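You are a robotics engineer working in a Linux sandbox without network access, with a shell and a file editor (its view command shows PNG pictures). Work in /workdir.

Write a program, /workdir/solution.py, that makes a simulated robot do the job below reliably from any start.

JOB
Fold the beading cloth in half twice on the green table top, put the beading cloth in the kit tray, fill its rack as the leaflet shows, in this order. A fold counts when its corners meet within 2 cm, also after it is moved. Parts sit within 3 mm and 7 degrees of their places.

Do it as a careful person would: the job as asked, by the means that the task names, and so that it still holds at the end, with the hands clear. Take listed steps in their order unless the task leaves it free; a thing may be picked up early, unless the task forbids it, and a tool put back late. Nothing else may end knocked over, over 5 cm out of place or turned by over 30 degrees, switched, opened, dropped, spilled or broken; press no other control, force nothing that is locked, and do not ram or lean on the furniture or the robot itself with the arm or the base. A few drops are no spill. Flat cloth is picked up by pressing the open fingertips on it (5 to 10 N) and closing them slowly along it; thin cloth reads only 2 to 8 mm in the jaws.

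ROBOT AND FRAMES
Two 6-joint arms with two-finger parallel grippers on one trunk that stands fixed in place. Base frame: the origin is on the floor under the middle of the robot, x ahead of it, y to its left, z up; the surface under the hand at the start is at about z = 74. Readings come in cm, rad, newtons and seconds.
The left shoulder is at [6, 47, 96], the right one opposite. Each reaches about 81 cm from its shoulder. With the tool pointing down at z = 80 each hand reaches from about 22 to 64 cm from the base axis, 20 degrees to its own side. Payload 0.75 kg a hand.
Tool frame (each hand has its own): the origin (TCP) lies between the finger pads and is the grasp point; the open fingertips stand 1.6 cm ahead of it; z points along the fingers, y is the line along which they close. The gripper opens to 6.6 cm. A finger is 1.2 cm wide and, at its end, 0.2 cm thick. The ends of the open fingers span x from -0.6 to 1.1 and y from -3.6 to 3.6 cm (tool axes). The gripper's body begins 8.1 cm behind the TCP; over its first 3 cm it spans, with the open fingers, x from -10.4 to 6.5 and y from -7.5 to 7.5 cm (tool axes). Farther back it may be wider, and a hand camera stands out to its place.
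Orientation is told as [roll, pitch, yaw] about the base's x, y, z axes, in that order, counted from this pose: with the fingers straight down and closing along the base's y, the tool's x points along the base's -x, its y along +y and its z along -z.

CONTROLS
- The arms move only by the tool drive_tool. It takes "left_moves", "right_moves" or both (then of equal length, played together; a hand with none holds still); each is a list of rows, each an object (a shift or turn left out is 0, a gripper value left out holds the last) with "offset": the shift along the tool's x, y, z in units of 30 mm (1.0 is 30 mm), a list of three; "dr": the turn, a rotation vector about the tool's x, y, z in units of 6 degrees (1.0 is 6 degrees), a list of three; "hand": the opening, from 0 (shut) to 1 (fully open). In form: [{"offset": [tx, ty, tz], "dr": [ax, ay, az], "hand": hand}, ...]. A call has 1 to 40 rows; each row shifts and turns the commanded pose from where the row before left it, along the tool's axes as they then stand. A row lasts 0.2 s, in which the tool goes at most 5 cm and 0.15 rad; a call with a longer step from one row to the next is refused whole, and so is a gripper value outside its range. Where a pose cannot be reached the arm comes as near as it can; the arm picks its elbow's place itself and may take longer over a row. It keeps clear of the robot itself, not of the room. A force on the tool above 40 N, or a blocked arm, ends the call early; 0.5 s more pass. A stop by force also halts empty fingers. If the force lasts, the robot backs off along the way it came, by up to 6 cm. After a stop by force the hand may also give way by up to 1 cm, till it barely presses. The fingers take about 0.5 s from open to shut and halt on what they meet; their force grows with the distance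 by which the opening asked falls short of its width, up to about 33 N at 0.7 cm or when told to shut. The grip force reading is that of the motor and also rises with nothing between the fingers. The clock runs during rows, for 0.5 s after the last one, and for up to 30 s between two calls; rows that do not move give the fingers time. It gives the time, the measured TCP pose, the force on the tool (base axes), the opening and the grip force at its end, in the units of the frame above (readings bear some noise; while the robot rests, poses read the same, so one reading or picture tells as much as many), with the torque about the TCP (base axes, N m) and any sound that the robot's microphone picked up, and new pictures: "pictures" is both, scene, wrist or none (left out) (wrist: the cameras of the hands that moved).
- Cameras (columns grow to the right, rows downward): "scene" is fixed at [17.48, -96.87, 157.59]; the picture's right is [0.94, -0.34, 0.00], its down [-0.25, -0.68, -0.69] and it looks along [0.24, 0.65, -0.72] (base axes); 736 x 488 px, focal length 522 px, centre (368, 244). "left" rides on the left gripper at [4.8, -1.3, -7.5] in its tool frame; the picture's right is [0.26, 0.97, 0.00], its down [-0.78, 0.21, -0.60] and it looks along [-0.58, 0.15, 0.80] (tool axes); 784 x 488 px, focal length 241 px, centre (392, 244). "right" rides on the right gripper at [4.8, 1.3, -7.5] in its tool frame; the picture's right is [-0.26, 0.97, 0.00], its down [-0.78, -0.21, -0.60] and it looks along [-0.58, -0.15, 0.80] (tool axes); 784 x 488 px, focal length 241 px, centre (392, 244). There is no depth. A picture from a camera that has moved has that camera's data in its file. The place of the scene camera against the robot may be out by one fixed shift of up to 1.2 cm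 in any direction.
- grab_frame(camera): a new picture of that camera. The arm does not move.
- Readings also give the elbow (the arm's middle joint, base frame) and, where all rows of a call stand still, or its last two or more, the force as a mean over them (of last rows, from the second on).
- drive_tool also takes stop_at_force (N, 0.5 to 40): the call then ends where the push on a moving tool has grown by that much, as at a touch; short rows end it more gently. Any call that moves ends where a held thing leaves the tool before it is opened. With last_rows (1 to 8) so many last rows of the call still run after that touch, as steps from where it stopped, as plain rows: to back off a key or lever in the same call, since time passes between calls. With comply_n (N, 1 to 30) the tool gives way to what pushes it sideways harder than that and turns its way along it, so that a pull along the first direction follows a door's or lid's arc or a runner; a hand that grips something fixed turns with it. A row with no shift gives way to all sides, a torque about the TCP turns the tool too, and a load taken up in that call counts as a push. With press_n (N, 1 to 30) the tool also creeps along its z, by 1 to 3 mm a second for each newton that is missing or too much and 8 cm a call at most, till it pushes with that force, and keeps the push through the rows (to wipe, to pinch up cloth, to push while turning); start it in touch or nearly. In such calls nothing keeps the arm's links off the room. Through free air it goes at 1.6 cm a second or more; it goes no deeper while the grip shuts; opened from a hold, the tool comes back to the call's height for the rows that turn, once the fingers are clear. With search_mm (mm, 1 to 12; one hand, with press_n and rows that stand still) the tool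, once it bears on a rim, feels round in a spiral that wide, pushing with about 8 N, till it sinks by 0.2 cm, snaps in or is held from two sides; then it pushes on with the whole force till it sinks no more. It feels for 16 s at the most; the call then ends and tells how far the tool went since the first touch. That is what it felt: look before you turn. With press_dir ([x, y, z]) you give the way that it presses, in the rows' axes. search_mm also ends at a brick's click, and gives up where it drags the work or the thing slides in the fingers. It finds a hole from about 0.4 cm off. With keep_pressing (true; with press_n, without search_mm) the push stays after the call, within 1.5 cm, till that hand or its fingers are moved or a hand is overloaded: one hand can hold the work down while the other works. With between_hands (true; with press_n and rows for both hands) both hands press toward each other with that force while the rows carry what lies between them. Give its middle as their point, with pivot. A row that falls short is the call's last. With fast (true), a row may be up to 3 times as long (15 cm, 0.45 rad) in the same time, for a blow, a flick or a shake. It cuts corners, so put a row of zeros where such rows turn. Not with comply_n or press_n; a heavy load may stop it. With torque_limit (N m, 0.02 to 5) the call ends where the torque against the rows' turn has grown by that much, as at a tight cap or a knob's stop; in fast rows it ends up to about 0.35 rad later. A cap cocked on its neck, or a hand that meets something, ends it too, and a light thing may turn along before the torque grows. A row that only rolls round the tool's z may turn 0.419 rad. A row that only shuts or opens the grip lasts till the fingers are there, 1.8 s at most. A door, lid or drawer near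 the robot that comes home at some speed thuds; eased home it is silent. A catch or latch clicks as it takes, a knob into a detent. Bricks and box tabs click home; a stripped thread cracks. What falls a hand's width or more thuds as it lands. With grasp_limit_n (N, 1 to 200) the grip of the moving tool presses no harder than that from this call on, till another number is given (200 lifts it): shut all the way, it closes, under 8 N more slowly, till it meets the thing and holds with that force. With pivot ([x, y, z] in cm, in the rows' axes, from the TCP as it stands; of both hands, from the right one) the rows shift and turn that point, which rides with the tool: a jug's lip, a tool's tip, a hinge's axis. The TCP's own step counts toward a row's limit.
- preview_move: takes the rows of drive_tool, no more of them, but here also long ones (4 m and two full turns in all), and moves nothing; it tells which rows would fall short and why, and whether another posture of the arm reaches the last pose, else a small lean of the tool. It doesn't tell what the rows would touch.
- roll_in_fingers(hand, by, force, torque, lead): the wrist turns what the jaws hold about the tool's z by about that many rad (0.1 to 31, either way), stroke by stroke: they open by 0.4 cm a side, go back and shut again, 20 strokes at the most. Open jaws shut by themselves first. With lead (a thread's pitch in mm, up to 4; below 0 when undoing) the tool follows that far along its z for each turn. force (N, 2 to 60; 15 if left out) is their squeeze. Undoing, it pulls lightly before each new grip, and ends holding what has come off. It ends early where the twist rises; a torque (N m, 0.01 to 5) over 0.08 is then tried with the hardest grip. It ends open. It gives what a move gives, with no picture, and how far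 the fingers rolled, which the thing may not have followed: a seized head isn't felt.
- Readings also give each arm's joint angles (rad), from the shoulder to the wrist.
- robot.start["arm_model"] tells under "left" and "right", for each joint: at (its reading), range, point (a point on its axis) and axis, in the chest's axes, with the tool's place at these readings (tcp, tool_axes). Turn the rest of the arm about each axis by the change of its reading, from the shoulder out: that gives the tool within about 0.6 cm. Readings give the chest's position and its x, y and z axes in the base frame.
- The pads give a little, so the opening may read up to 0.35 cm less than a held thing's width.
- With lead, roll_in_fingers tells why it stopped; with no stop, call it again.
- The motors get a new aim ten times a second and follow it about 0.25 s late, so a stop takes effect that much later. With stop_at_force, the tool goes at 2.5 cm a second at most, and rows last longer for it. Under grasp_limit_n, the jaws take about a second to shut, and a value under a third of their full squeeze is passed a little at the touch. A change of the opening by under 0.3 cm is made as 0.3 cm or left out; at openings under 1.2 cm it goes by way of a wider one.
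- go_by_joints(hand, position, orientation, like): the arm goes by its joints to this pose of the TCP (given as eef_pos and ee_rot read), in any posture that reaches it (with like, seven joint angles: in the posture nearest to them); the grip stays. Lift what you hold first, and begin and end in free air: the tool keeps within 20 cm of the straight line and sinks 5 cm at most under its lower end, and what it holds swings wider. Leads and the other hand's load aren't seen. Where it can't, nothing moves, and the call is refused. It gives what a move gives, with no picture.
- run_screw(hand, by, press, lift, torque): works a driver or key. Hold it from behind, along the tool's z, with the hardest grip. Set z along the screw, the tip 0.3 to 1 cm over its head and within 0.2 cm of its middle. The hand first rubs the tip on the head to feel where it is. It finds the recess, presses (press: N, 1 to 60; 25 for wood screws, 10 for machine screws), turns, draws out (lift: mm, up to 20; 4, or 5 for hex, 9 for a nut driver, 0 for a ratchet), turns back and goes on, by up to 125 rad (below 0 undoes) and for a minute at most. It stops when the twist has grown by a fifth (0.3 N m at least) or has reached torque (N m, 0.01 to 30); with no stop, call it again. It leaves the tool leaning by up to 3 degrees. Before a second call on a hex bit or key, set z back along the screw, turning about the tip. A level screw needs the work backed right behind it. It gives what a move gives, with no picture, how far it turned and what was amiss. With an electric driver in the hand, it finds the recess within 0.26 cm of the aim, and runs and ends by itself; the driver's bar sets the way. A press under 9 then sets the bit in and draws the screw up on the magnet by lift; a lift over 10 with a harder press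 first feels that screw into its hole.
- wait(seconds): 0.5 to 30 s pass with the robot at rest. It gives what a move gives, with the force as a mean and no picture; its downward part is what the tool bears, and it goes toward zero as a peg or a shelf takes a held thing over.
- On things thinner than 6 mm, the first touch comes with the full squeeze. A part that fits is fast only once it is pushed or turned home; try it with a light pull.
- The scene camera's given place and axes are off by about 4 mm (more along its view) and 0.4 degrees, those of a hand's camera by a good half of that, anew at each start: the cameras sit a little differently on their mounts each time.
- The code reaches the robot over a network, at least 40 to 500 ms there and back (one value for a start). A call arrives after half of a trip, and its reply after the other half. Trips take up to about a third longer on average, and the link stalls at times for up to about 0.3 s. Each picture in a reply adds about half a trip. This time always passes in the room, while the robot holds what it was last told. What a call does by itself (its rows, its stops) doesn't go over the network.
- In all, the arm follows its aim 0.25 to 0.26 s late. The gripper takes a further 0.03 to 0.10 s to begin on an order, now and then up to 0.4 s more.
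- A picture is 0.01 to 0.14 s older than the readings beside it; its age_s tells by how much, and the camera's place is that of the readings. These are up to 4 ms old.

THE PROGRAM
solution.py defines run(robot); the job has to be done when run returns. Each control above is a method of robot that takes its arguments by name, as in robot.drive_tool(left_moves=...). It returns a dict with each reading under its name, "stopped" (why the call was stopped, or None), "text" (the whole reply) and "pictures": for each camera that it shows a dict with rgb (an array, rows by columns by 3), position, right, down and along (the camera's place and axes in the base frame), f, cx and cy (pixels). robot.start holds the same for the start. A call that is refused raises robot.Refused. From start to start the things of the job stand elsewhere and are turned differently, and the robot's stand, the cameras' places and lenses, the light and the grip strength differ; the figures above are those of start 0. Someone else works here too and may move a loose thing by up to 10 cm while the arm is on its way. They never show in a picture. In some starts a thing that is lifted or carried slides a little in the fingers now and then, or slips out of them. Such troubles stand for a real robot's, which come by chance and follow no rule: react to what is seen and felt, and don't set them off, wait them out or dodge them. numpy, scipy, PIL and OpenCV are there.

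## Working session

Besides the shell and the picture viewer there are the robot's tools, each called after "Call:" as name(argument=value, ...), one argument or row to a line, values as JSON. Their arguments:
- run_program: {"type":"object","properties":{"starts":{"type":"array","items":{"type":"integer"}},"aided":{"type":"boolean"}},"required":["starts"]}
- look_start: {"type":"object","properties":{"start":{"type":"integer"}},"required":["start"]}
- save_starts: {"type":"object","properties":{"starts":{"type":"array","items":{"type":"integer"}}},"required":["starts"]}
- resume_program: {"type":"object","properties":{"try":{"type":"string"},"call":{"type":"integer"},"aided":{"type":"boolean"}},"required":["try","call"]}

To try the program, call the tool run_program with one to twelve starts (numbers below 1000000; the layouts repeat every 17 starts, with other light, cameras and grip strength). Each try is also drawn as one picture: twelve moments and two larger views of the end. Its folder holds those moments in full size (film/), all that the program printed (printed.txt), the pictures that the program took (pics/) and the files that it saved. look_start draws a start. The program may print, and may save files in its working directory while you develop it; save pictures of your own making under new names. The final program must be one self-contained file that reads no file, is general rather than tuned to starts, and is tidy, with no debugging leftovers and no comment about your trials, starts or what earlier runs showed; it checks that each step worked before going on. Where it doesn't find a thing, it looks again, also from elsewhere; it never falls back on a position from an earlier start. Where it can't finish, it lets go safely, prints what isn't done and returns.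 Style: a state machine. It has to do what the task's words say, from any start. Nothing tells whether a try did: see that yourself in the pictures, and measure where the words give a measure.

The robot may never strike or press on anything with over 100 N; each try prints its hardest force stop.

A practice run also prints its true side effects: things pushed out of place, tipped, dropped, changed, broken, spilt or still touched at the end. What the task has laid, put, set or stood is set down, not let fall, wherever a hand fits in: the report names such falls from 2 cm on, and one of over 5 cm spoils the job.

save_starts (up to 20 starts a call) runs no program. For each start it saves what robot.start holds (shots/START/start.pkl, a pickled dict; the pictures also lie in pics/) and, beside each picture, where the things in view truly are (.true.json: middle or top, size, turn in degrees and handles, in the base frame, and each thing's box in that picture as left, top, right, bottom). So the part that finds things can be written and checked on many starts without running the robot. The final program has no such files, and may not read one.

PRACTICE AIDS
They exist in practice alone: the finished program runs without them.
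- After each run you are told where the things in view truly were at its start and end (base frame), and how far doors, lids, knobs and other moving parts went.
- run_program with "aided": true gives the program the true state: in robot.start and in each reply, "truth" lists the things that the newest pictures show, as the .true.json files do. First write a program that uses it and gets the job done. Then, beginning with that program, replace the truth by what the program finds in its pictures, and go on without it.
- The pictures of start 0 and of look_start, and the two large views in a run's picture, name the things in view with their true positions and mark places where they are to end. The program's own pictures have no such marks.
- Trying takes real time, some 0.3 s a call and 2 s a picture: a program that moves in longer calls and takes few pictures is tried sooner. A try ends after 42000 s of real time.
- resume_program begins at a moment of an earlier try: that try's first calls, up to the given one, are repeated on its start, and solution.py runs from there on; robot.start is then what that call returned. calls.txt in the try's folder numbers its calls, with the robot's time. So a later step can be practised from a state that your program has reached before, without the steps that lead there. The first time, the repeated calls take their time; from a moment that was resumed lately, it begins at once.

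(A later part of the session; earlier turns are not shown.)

View /workdir/v/a.png

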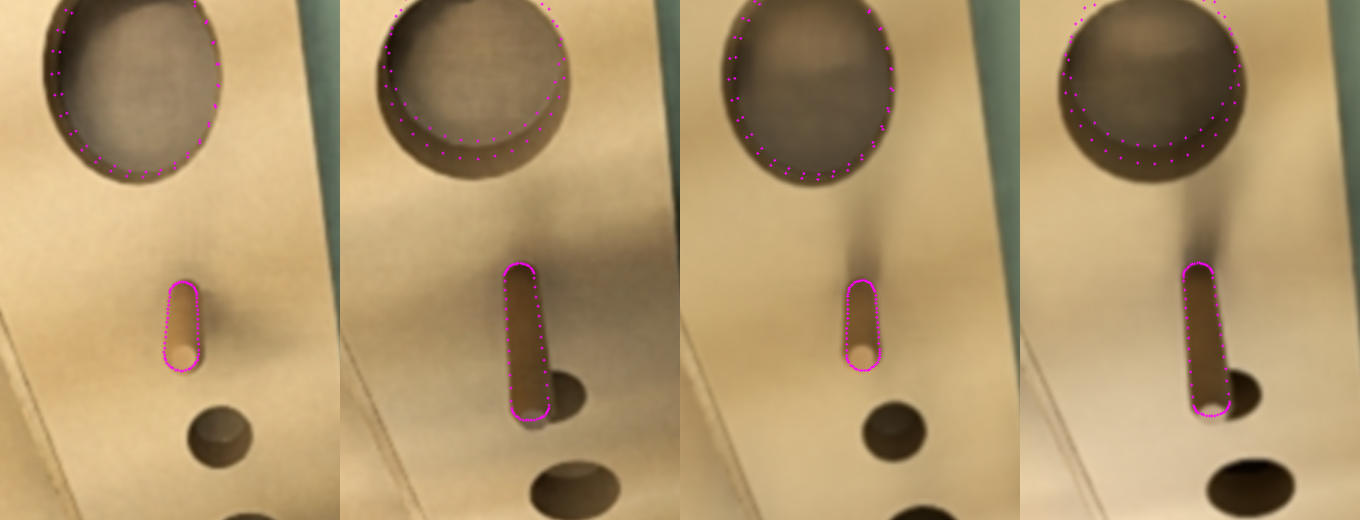

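```bash
cd /workdir && wc -l src/*.py e20.py dev/*.py && cat build.py && cat src/a_base.py
```

```text
  173 src/a_base.py
  154 src/b_view.py
  223 src/c_world.py
  134 src/d_rig.py
   53 src/e_cloth.py
  193 src/f_parts.py
  145 e20.py
   12 dev/data28.py
   59 dev/exp.py
   60 dev/lib.py
   27 dev/load.py
   12 dev/plot.py
   30 dev/vis.py
 1275 total
#!/usr/bin/env python3
import glob,sys,re
src=''.join(open(f).read() for f in sorted(glob.glob('/workdir/src/*.py')))
if sys.argv[1:]==['final']:
    src=''.join(l for l in src.splitlines(True) if not l.rstrip().endswith('#DBG'))
    src=re.sub(r'\n{4,}','\n\n\n',src).rstrip()+'\n'
elif sys.argv[1:]:
    src+='\n'+open('/workdir/dev/exp.py').read()+'\n'+open(sys.argv[1]).read()
import os; os.system("rm -rf /workdir/vars/*")
compile(src,'solution.py','exec'); open('/workdir/solution.py','w').write(src)
"""Fold the beading cloth twice, lay it in the kit tray and fill the tray's rack.

The arms' readings are several degrees off, so each hand calibrates itself on
the edges of the table and the tray, and every grasp and insertion is guided
by the hand's own camera.  Lengths are in cm and in the base frame.
"""
from functools import cached_property

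import cv2
import numpy as np
from scipy.optimize import least_squares
from scipy.spatial.transform import Rotation
import pickle, time  #DBG
T0 = time.time()  #DBG
np.set_printoptions(precision=2, suppress=True, linewidth=170)  #DBG
def dbg(*a):  #DBG
    with open("log.txt", "a") as f:  #DBG
        print(*a, file=f)  #DBG

# ---------------------------------------------------------------- the robot

SIDES = ("left", "right")
SIGN = {"left": 1.0, "right": -1.0}
AHEAD, LEFT, UP = np.eye(3)
POINTING_DOWN = np.diag([-1.0, 1.0, -1.0])
UPPER_ARM, FOREARM, HAND = 30.58, 30.0, 19.97
JAW = 6.6  # widest opening
TIP = 1.65  # fingertips ahead of the TCP

# The right hand's camera in its tool frame; the left one is its mirror image.
CAMERA_AT = np.array([4.76, 1.27, -7.52])
CAMERA_AXES = np.array([[-0.2555, 0.9668, 0.0], [-0.7756, -0.205, -0.597], [-0.5772, -0.1525, 0.8022]]).T

# The +y finger of a shut hand: its straight edges, and two hulls that cover it.
FINGER_EDGES = np.array([[[0.764, 0.063, 1.730], [1.310, 1.359, -1.068]],
                         [[-0.189, 0.012, 1.559], [-2.084, 0.532, -3.722]]])
FINGER_HULLS = (np.array([[0.76, 0.06, 1.75], [-0.19, 0.0, 1.58], [1.9, 2.5, -3.9], [-2.55, 0.6, -5.7],
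                          [-2.0, 0.9, -6.0], [1.9, 0.6, -4.5], [-1.9, 2.4, -3.9]]),
                np.array([[2.3, 2.9, -4.2], [2.4, 1.9, -4.25], [2.95, 2.2, -5.07], [2.86, 2.5, -5.3],
                          [2.6, 2.65, -5.7], [2.1, 2.65, -7.0], [-2.0, 0.9, -6.0], [-2.0, 0.9, -9.0],
                          [-2.0, 2.9, -4.2]]))

# --------------------------------------------------------------- the things

TABLE_Z = 74.0
TABLE_HALF = np.array([30.0, 60.0])

# The tray's frame starts at the middle of the rack's outer edge, x into the tray.
TRAY_LENGTH, TRAY_HALF, RACK_DEPTH = 32.0, 12.0, 8.0
RACK_Z, RIM_Z, TRAY_FLOOR_Z = TABLE_Z + 2.5, TABLE_Z + 2.1, TABLE_Z + 0.5
WELL, WELL_HALF = np.array([20.0, 0.0]), 11.3  # where the cloth goes
RACK_X = 3.52
HOLES = {"red tube": (9.91, 1.25), "green tube": (6.02, 1.25), "blue tube": (2.14, 1.25),
         "needle case": (-1.55, 0.83), "wax": (-9.49, 1.79)}  # y and radius

# Each part's height and its sections (from, to, radius, look), in the order of the leaflet's steps.
SHAPES = {**{f"{colour} tube": (6.4, ((0.23, 5.23, 1.1, f"{colour} beads"), (5.23, 6.3, 1.22, colour)))
             for colour in ("red", "green", "blue")},
          "needle case": (6.5, ((0.28, 6.3, 0.775, "brown"),)),
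          **{f"{colour} bobbin": (2.2, ((0.26, 1.8, 1.37, colour), (1.8, 2.18, 1.35, "white")))
             for colour in ("purple", "black")},
          "wax": (3.4, ((0.15, 3.23, 1.73, "yellow"),))}


class Trouble(Exception):
    """A step did not work out and the job cannot go on."""


# ----------------------------------------------------------------- geometry

def norm(v):
    return np.linalg.norm(v, axis=-1)


def unit(v):
    v = np.asarray(v, float)
    return v / np.maximum(norm(v), 1e-9)[..., None]


def turn(vector):
    return Rotation.from_rotvec(vector).as_matrix()


def turn_between(a, b):
    """Rotation vector, in the outer frame, that takes orientation a to b."""
    return Rotation.from_matrix(b @ a.T).as_rotvec()


def heading(v):
    return float(np.arctan2(v[1], v[0]))


def toward(angle):
    return np.array([np.cos(angle), np.sin(angle), 0.0])


def wrap(angle, period=2 * np.pi):
    return (angle + period / 2) % period - period / 2


def at_height(p, z):
    return np.array([p[0], p[1], z], float)


def attitude(yaw, lean=0.0, lean_to=0.0):
    """Tool axes with this yaw, the fingers leaning from straight down toward heading lean_to."""
    return turn(np.cross(toward(lean_to), UP) * lean) @ turn(UP * yaw) @ POINTING_DOWN


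def circle(centre, radius, axis=UP, count=24):
    """Points and tangents of a circle that runs anticlockwise about its axis."""
    u = unit(np.cross([0.31, 0.95, 0.02], axis))
    v = np.cross(axis, u)
    a = np.linspace(0, 2 * np.pi, count, endpoint=False)[:, None]
    return centre + radius * (np.cos(a) * u + np.sin(a) * v), np.cos(a) * v - np.sin(a) * u


def segment(a, b, count):
    """Points and tangents along a straight edge."""
    a, b = np.asarray(a, float), np.asarray(b, float)
    t = (np.arange(count)[:, None] + 0.5) / count
    return a + t * (b - a), np.tile(unit(b - a), (count, 1))


def from_frame(frame, points):
    """Points given in a frame (x, y, yaw) on the table, as seen in the base frame."""
    return np.asarray(points, float) @ turn(UP * frame[2]).T + [frame[0], frame[1], 0.0]


def into_frame(frame, points):
    return (np.asarray(points, float) - [frame[0], frame[1], 0.0]) @ turn(UP * frame[2])


def shoulder(side):
    return np.array([6.0, 47.0 * SIGN[side], 96.0])


def stretch(side, p, R):
    """Distance from shoulder to wrist that this tool pose needs."""
    return float(norm(p - R[:, 2] * HAND - shoulder(side)))


def arm_joints(side, p, R):
    """Axes and places of the six joints for a tool pose."""
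    base, wrist = shoulder(side), p - R[:, 2] * HAND
    across = unit(np.cross(UP, wrist - base))
    span = min(stretch(side, p, R), UPPER_ARM + FOREARM - 0.01)
    rise = np.arccos((UPPER_ARM ** 2 + span ** 2 - FOREARM ** 2) / (2 * UPPER_ARM * span))
    elbow = base + UPPER_ARM * turn(-across * rise) @ unit(wrist - base)
    forearm = unit(wrist - elbow)
    axes = [UP, across, across, forearm, unit(np.cross(forearm, R[:, 2])), R[:, 2]]
    return np.array(axes), np.array([base, base, elbow, wrist, wrist, wrist])


def project(points, centre, axes, lens):
    q = (np.asarray(points, float) - centre) @ axes
    return q[..., :2] / np.maximum(q[..., 2:], 0.3) * lens[0] + lens[1:]


def robust_fit(misfit, x, mean, precision, scale, rounds=4):
    """Gauss-Newton on misfit(x) with Cauchy weights and a Gaussian prior.

    Returns x and the information that the misfits alone hold about it.
    """
    information = np.zeros_like(precision)
    for _ in range(rounds):
        e = misfit(x)
        J = np.array([misfit(x + d) - e for d in np.eye(len(x)) * 1e-5]).T / 1e-5
        w = 1.0 / (scale ** 2 + e ** 2)
        information = J.T @ (J * w[:, None])
        x = x - np.linalg.solve(information + precision, J.T @ (e * w) + precision @ (x - mean))
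    return x, information
```

```bash
cd /workdir && cat src/b_view.py src/c_world.py
```

```text
# ----------------------------------------------------------------- pictures

def sample(image, uv):
    """Bilinear samples of an image at an array of pixel positions."""
    uv = np.asarray(uv, np.float32)
    flat = uv.reshape(uv.shape[0], -1, 2)
    out = cv2.remap(image, flat[..., 0], flat[..., 1], cv2.INTER_LINEAR, borderMode=cv2.BORDER_REPLICATE)
    return out.reshape(uv.shape[:-1] + image.shape[2:])


def scan(image, uv, normal, reach):
    """Find the steepest rise of an image along each normal, within reach pixels.

    For a colour image it is the steepest change.  Returns offsets and strengths.
    """
    reach = np.broadcast_to(reach, len(uv))[:, None]
    far = np.ceil(reach.max()) + 1.5
    s = np.arange(-far, far + 0.1, 0.5)
    along = normal[:, None, ::-1] * [-1, 1]
    line = uv[:, None] + normal[:, None] * s[None, :, None]
    profile = sum(sample(image, line + k * along) for k in (-1, 0, 1)) / 3
    rise, s = profile[:, 4:] - profile[:, :-4], s[2:-2]
    if rise.ndim == 3:
        rise = norm(rise)
    best = np.argmax(rise * (1 - 0.4 * (s / reach) ** 2) * (abs(s) <= reach), axis=1).clip(1, len(s) - 2)
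    a, b, c = (rise[np.arange(len(uv)), best + k] for k in (-1, 0, 1))
    shift = np.clip(0.5 * (a - c) / np.minimum(a - 2 * b + c, -1e-6), -1, 1)
    return s[best] + 0.5 * shift, b * ((b >= a) & (b >= c))


class View:
    """A picture with its camera's pose and its colours measured against the table's green."""

    def __init__(self, picture, green=(-0.085, -0.2)):
        self.lens = np.array([picture["f"], picture["cx"] - 0.5, picture["cy"] - 0.5])
        self.centre = np.array(picture["position"], float)
        self.axes = np.array([picture["right"], picture["down"], picture["along"]], float).T
        self.rgb = cv2.GaussianBlur(picture["rgb"].astype(np.float32), (0, 0), 0.7)
        log = np.log(self.rgb + 10)
        red, blue = log[..., 0] - log[..., 1], log[..., 2] - log[..., 1]
        for width in (0.1, 0.05):
            table = (abs(red - green[0]) < 0.7 * width) & (abs(blue - green[1]) < width) & (self.rgb[..., 1] > 70)
            if table.sum() > 3000:
                green = (float(np.median(red[table])), float(np.median(blue[table])))
        self.green = green
        self.level = float(np.median(self.rgb[..., 1][table])) if table.sum() > 3000 else 170.0
        self.red, self.blue, self.light = red - green[0], blue - green[1], log.mean(axis=2)
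        self.tint = np.minimum(np.hypot(self.red, 0.7 * self.blue), 0.2)
        self.blind = np.zeros(red.shape, np.uint8)

    def pixel(self, points):
        return project(points, self.centre, self.axes, self.lens)

    def on_plane(self, uv, z):
        """Where the rays of these pixels meet the level plane at height z."""
        uv = np.asarray(uv, float)
        ray = np.concatenate([(uv - self.lens[1:]) / self.lens[0], np.ones(uv.shape[:-1] + (1,))], -1) @ self.axes.T
        return self.centre + ray * (z - self.centre[2]) / np.minimum(ray[..., 2:], -1e-3)

    def open_at(self, uv):
        """Which pixels lie in the picture and clear of the fingers."""
        u, v = np.round(uv[..., 0]).astype(int), np.round(uv[..., 1]).astype(int)
        rows, columns = self.blind.shape
        inside = (u > 2) & (u < columns - 3) & (v > 2) & (v < rows - 3)
        return inside & (self.blind[v.clip(0, rows - 1), u.clip(0, columns - 1)] == 0)

    def sees(self, points):
        return self.open_at(self.pixel(points)) & ((points - self.centre) @ self.axes[:, 2] > 1.5)

    def edge_normals(self, points, tangents):
        """Pixels of edge points and the normals to their left in the picture."""
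        uv = self.pixel(points)
        along = unit(self.pixel(points + 0.01 * tangents) - uv)
        return uv, along[:, ::-1] * [1, -1]

    def from_above(self, image, grid):
        """An image resampled at a grid of points, and where the grid is in sight."""
        return sample(image.astype(np.float32), self.pixel(grid)), self.sees(grid)

    def is_table(self):
        return (self.tint < 0.075) & (self.rgb[..., 1] > 0.25 * self.level)

    def is_cloth(self):
        return (self.red > 0.36) & (self.blue < -0.2) & (self.red - self.blue > 0.75) & (self.red + self.blue < 0.55)

    def is_wood(self):
        return (self.red > 0.085) & (self.red < 0.4) & (self.blue < 0.08) & (self.rgb[..., 1] > 0.4 * self.level)

    @cached_property
    def looks(self):
        """For each look that a part can have: 1 where a pixel has it, down to -1 where it has not."""
        r, b = self.red, self.blue
        bright = np.log((self.rgb.max(axis=2) + 10) / (self.level + 10))
        shade = self.is_table() & (bright < -0.2)
        tests = {  # the plain colour, then what a glint or the glass makes of it
            "red": ((r > 0.62) & (b > -0.12), (r > 0.28) & (b > 0.05) & (b < 0.3)),
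            "green": ((r < -0.25) & (b < -0.12) & (bright > -0.8), (r < -0.09) & (b < -0.02)),
            "blue": ((b > 0.38) & (r < 0.05) & (bright > -0.8), (b > 0.3) & (r < 0.05)),
            "purple": ((r > 0.18) & (b > 0.3), False),
            "yellow": ((b < -0.3) & (r > 0.08) & (r < 0.42), (b < -0.17) & (r > 0.08) & (r < 0.42) & (bright > 0)),
            "white": ((r > 0.05) & (r < 0.2) & (b > 0.02) & (b < 0.25) & (bright > -0.7), False),
            "black": ((bright < -1.0) & (abs(r) < 0.2) & (abs(b) < 0.22), False),
            "brown": ((r > 0.08) & (r < 0.6) & (b > -0.4) & (b < 0.17) & (bright < -0.3),
                      (r > 0.12) & (r < 0.6) & (abs(b) < 0.17) & (bright < 0.05)),
            "red beads": ((r > 0.06) & (abs(b) < 0.25), False),
            "green beads": ((r < -0.05) & (b < -0.03), False),
            "blue beads": ((b > 0.05) & (r < 0.06), False)}
        looks = {}
        for look, (plain, faint) in tests.items():
            mirrors = shade & (look == "brown" or look.endswith("beads"))
            looks[look] = np.select([plain, faint & ~plain, mirrors], [1.0, 0.5, -0.15], -1.0).astype(np.float32)
        return looks


def level_grid(low, high, cell, z):
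    """Points of a level grid, rows along x and columns along y."""
    x, y = np.meshgrid(np.arange(low[0], high[0], cell), np.arange(low[1], high[1], cell), indexing="ij")
    return np.stack([x, y, np.full(x.shape, z)], axis=-1)


def place_finger(points, opening, sign):
    return (points + [0.0, opening / 2, 0.0]) * [1.0, sign, 1.0]


def mounted_camera(side, error):
    """A hand camera's place and axes in the tool frame, given the error of its mount."""
    mirror = np.array([1.0, -SIGN[side], 1.0])
    axes = mirror[:, None] * CAMERA_AXES * [mirror[1], 1.0, 1.0]
    return CAMERA_AT * mirror + error[:3], turn(error[3:]) @ Rotation.from_matrix(axes).as_matrix()


def fit_mount(side, shots):
    """The error of a camera's mount, from the finger edges in (view, opening) pairs."""
    error = np.zeros(6)
    precision = np.diag(np.array([0.2, 0.2, 0.2, 0.003, 0.003, 0.003]) ** -2.0)
    for reach in (14, 9, 5, 3, 2):
        found = []
        for view, opening in shots:
            view.centre, view.axes = mounted_camera(side, error)
            for sign in (1, -1):
                edges = place_finger(FINGER_EDGES, opening, sign)
                for a, b in (*edges, edges[:, 0]):
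                    points, tangents = segment(a, b, int(3 + 4 * norm(b - a)))
                    uv, normal = view.edge_normals(points, tangents)
                    normal *= np.sign(normal[0] @ (uv[0] - view.pixel(edges.mean(axis=(0, 1)))))
                    offset, strength = scan(np.log(view.rgb.mean(axis=2) + 40), uv, normal, reach)
                    found.append(np.hstack([points, uv + normal * offset[:, None], normal])[strength > 0.15])
        points, uv, normal = np.split(np.vstack(found), [3, 5], axis=1)
        error, _ = robust_fit(
            lambda e: ((project(points, *mounted_camera(side, e), shots[0][0].lens) - uv) * normal).sum(axis=1),
            error, np.zeros(6), precision, reach / 4)
    return error


# -------------------------------------------------------------- calibration

class World:
    """Kalman filter over both arms' errors and the poses of the table and the tray."""

    ARM_SPREAD = np.array([0.045] * 6 + [0.008] * 4 + [0.4] * 3 + [0.25] * 9)
    PLAY = np.array([0.12, 0.12, 0.1, 0.004, 0.004, 0.004])  # what no model of the arm foretells

    def __init__(self):
        n = len(self.ARM_SPREAD)
        self.slots = {"left": slice(0, n), "right": slice(n, 2 * n)}
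        self.state = np.zeros(2 * n + 6)
        self.spread = np.diag(np.r_[self.ARM_SPREAD, self.ARM_SPREAD, 4.0, 4.0, 0.06, 1.0, 1.0, 0.04] ** 2)
        self.mount = {side: mounted_camera(side, np.zeros(6)) for side in SIDES}
        self.table_found = self.tray_found = False
        self.filled = set()
        for side in SIDES:  # the TCP is known to be read nearly right
            A = np.zeros((3, len(self.state)))
            A[:, self.slots[side]] = self.error_terms(side, np.array([40.0, 20.0 * SIGN[side], 85.0]), attitude(0))[:3]
            gain = self.spread @ A.T @ np.linalg.inv(A @ self.spread @ A.T + 0.5 ** 2 * np.eye(3))
            self.spread -= gain @ A @ self.spread

    @property
    def table(self):
        return self.state[-6:-3]

    @property
    def tray(self):
        return self.state[-3:]

    @staticmethod
    def error_terms(side, p, R):
        """How joint offsets, sag and a smooth position error shift and turn the tool."""
        axes, places = arm_joints(side, p, R)
        joints = np.vstack([np.cross(axes, p - places).T, axes.T])
        weight = p - 10 * R[:, 2] - 4 * R[:, 0]
        load = (np.cross(weight - places, -UP) * axes).sum(axis=1) / [1, 45, 30, 5, 5, 1]
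        where = (p - [40.0, 20.0 * SIGN[side], 85.0]) / 20
        field = np.kron(np.r_[1.0, where], np.eye(3))
        return np.hstack([joints, (joints * load)[:, 1:5], np.vstack([field, 0 * field])])

    def error(self, side, p, R):
        return self.error_terms(side, p, R) @ self.state[self.slots[side]]

    def true_pose(self, side, p, R):
        e = self.error(side, p, R)
        return p + e[:3], turn(e[3:]) @ R

    def read_pose(self, side, p, R):
        """The reading at which the tool truly has this pose."""
        q, Q = p, R
        for _ in range(2):
            e = self.error(side, q, Q)
            q, Q = p - e[:3], turn(-e[3:]) @ R
        return q, Q

    def camera(self, side, p, R):
        centre, axes = self.mount[side]
        return p + R @ centre, R @ axes

    def on_table(self, points, margin=0.0):
        return (abs(into_frame(self.table, points)[..., :2]) < TABLE_HALF - margin).all(axis=-1)

    def in_tray(self, points, margin=0.0):
        local = into_frame(self.tray, points)
        return (abs(local[..., 0] - TRAY_LENGTH / 2) < TRAY_LENGTH / 2 + margin) & (abs(local[..., 1]) < TRAY_HALF + margin)

    def floor(self, points):
        """The height of what lies under points: the table, the rack, the tray's rim or its floor."""
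        local = into_frame(self.tray, points)
        well = (abs(local[..., :2] - WELL) < WELL_HALF).all(axis=-1)
        return np.select([~self.in_tray(points), well, local[..., 0] < RACK_DEPTH], [TABLE_Z, TRAY_FLOOR_Z, RACK_Z], RIM_Z)

    def set_tray(self, pose):
        self.state[-3:] = pose
        self.spread[-3:, :] = self.spread[:, -3:] = 0.0
        self.spread[-3:, -3:] = np.diag([0.7, 0.7, 0.025]) ** 2
        self.tray_found = True

    def edges(self, view):
        """Known edges as (kind, points, tangents) in their own frames, outside to the left."""
        (x, y), z = TABLE_HALF, TABLE_Z - 0.1
        eye = into_frame(self.table, view.centre)
        out = [("table", *segment((-x, y, z), (x, y, z), 50)), ("table", *segment((x, -y, z), (-x, -y, z), 50)),
               ("seam", *segment((x, y, z), (x, -y, z), 80))]
        if eye[0] > -x:
            out.append(("table", *segment((-x, -y, z), (-x, y, z), 120)))
        if self.tray_found:
            eye, w = into_frame(self.tray, view.centre), TRAY_HALF
            near = RACK_Z if eye[0] > 0 else TABLE_Z
            out.append(("tray", *segment((0, -w, near), (0, w, near), 30)))
            for s in (1, -1):
                if s * eye[1] < w:
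                    for a, b, top in ((0, RACK_DEPTH, RACK_Z), (RACK_DEPTH + 1, TRAY_LENGTH, RIM_Z)):
                        out.append(("tray", *segment(*[(a, s * w, top), (b, s * w, top)][::s], int(b - a))))
            for name, (y, radius) in HOLES.items():
                if name not in self.filled:
                    points, tangents = circle(np.array([RACK_X, y, RACK_Z]), radius)
                    out.append(("hole", points, -tangents))
        return out

    def locate(self, side, view, p, R, learn=True):
        """Fit the true tool pose of a picture to the known edges; view.tool gets it."""
        A = np.zeros((12, len(self.state)))
        A[:6, self.slots[side]] = self.error_terms(side, p, R)
        A[6:, -6:] = np.eye(6)
        mean = A @ self.state
        prior = A @ self.spread @ A.T + np.diag(np.r_[self.PLAY, np.zeros(6)] ** 2)
        precision = np.linalg.inv(prior)

        def pixels(z, points, on_tray):
            placed = np.where(on_tray[:, None], from_frame(z[9:], points), from_frame(z[6:9], points))
            return project(placed, *self.camera(side, p + z[:3], turn(z[3:6]) @ R), view.lens)

        def settle(z):
            view.tool = (p + z[:3], turn(z[3:6]) @ R)
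            view.centre, view.axes = self.camera(side, *view.tool)

        z, spread, information = mean, prior, np.zeros((12, 12))
        settle(z)
        edges = self.edges(view)
        kinds = np.concatenate([[kind] * len(points) for kind, points, _ in edges])
        points, tangents = (np.vstack([edge[k] for edge in edges]) for k in (1, 2))
        on_tray = (kinds == "tray") | (kinds == "hole")
        view.rack_fit = 0
        for least in (4.0, 4.0, 3.0, 2.5, 2.0):
            uv = pixels(z, points, on_tray)
            normal = unit(pixels(z, points + 0.01 * tangents, on_tray) - uv)[:, ::-1] * [1, -1]
            J = np.array([((pixels(z + d, points, on_tray) - uv) * normal).sum(axis=1) for d in np.eye(12) * 1e-5]).T / 1e-5
            reach = least + 3 * np.sqrt(((J @ spread) * J).sum(axis=1))
            placed = np.where(on_tray[:, None], from_frame(z[9:], points), from_frame(z[6:9], points))
            span = view.lens[0] / norm(placed - view.centre)
            usable = view.sees(placed) & (reach < np.where(kinds == "hole", 1.3 * span, np.where(on_tray, 45, 150)))
            found, hit = self.find_edges(view, kinds, uv, normal, np.minimum(reach, 70), usable)
            if hit.sum() < 12:
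                break
            scale = np.maximum(reach[hit] / 4, 0.7)
            for shrink in (2.0, 1.0, 0.5):
                z, information = robust_fit(
                    lambda x: ((pixels(x, points[hit], on_tray[hit]) - found[hit]) * normal[hit]).sum(axis=1),
                    z, mean, precision, np.maximum(scale * shrink, 0.7), rounds=2)
            information *= 0.25  # neighbouring edge points share their errors
            spread = np.linalg.inv(precision + 0.3 * information)
            settle(z)
            close = hit & (abs(((pixels(z, points, on_tray) - found) * normal).sum(axis=1)) < 1.2)
            view.rack_fit = int((close & (kinds == "hole")).sum())
            view.rack_due = int((usable & (kinds == "hole")).sum())
            view.fit = (int(close.sum()), int(hit.sum()), int(usable.sum()), found[close], found[hit & ~close])  #DBG
        view.z, view.info, view.surprise = z, information, z - mean  #DBG
        if learn:
            gain = self.spread @ A.T @ precision
            self.state = self.state + gain @ (z - mean)
            self.spread = self.spread - gain @ (prior - np.linalg.inv(precision + information)) @ gain.T

    @staticmethod
    def find_edges(view, kinds, uv, normal, reach, usable):
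        """Search across each edge for the change of colour that belongs to its kind."""
        found, hit = uv.copy(), np.zeros(len(uv), bool)
        looks = {"table": (view.tint, 0.035), "seam": (view.blue.clip(0, 0.3), 0.045),
                 "tray": (-view.red.clip(0, 0.25), 0.04), "hole": (view.light, 0.15)}
        table, cloth = view.is_table().astype(np.float32), view.is_cloth().astype(np.float32)
        for kind, (image, least) in looks.items():
            i = np.flatnonzero(usable & (kinds == kind))
            if len(i) == 0:
                continue
            offset, strength = scan(image, uv[i], normal[i], reach[i])
            found[i] = uv[i] + normal[i] * offset[:, None]
            inner, outer = found[i] - 4 * normal[i], found[i] + 4 * normal[i]
            good = (strength > least) & view.open_at(inner) & view.open_at(outer)
            good &= (sample(cloth, inner) < 0.5) | (kind == "hole")
            if kind == "table":
                good &= (sample(table, inner) > 0.5) & (sample(table, outer) < 0.5) & (sample(cloth, outer) < 0.5)
            elif kind == "seam":
                good &= (sample(table, inner) > 0.5) & (sample(view.blue, outer) > 0.12) & (sample(view.red, outer) < 0.04)
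            elif kind == "tray":
                good &= sample(view.red, outer) < 0.07
            else:
                good &= sample(view.is_wood().astype(np.float32), outer) + (sample(view.rgb[..., 1], outer) > 240) > 0.5
            hit[i] = good
        return found, hit

    def find_table(self, views):
        """Lay the table's rectangle over the green that the pictures show."""
        cell = 1.0
        grid = level_grid((-30, -130), (150, 130), cell, TABLE_Z)
        votes = np.zeros(grid.shape[:2], np.float32)
        for view in views:
            green, seen = view.from_above(view.is_table(), grid)
            dark, _ = view.from_above((view.rgb.max(axis=2) < 0.35 * view.level) | view.is_cloth(), grid)
            votes += seen * (green - 0.4 * (1 - green) * (1 - dark))
        size = np.round(2 * TABLE_HALF / cell).astype(int)
        score = cv2.boxFilter(votes, -1, (int(size[1]), int(size[0])), normalize=False, borderType=cv2.BORDER_CONSTANT)
        if score.max() < 400:
            return False
        best = score > score.max() - 10
        self.state[-6:-3] = np.r_[grid[best].mean(axis=0)[:2], 0.0]
        self.table_found = True
        return True

    def search_tray(self, views):
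        """The pose at which the tray's outline best covers the wood on the table, or None."""
        cell, best = 0.4, (0.0, None)
        local = level_grid((-3, -TRAY_HALF - 3), (TRAY_LENGTH + 3, TRAY_HALF + 3), cell, RIM_Z)
        inside = (abs(local[..., 0] - TRAY_LENGTH / 2) < TRAY_LENGTH / 2) & (abs(local[..., 1]) < TRAY_HALF)
        template = np.where(inside, 1.0, -1.5).astype(np.float32)
        for y, radius in HOLES.values():
            template[np.hypot(local[..., 0] - RACK_X, local[..., 1] - y) < radius] = -3.0
        for yaw in self.table[2] + np.radians(np.arange(-24, 25, 2)):
            grid = from_frame((*self.table[:2], yaw), level_grid((-40, -68), (40, 68), cell, RIM_Z))
            votes = np.zeros(grid.shape[:2], np.float32)
            for view in views:
                wood = view.is_wood() & (view.rgb[..., 0] > 0.8 * view.level)
                vote, seen = view.from_above(wood.astype(np.float32) - view.is_table(), grid)
                votes += vote * seen * self.on_table(grid)
            score = cv2.matchTemplate(votes / len(views), template, cv2.TM_CCORR)
            i, j = np.unravel_index(score.argmax(), score.shape)
            if score[i, j] > best[0]:
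                origin = grid[i, j] - turn(UP * yaw) @ local[0, 0]
                best = (score[i, j], np.array([origin[0], origin[1], yaw]))
        dbg("tray score", best)  #DBG
        return best[1] if best[0] * cell ** 2 > 150 else None
```

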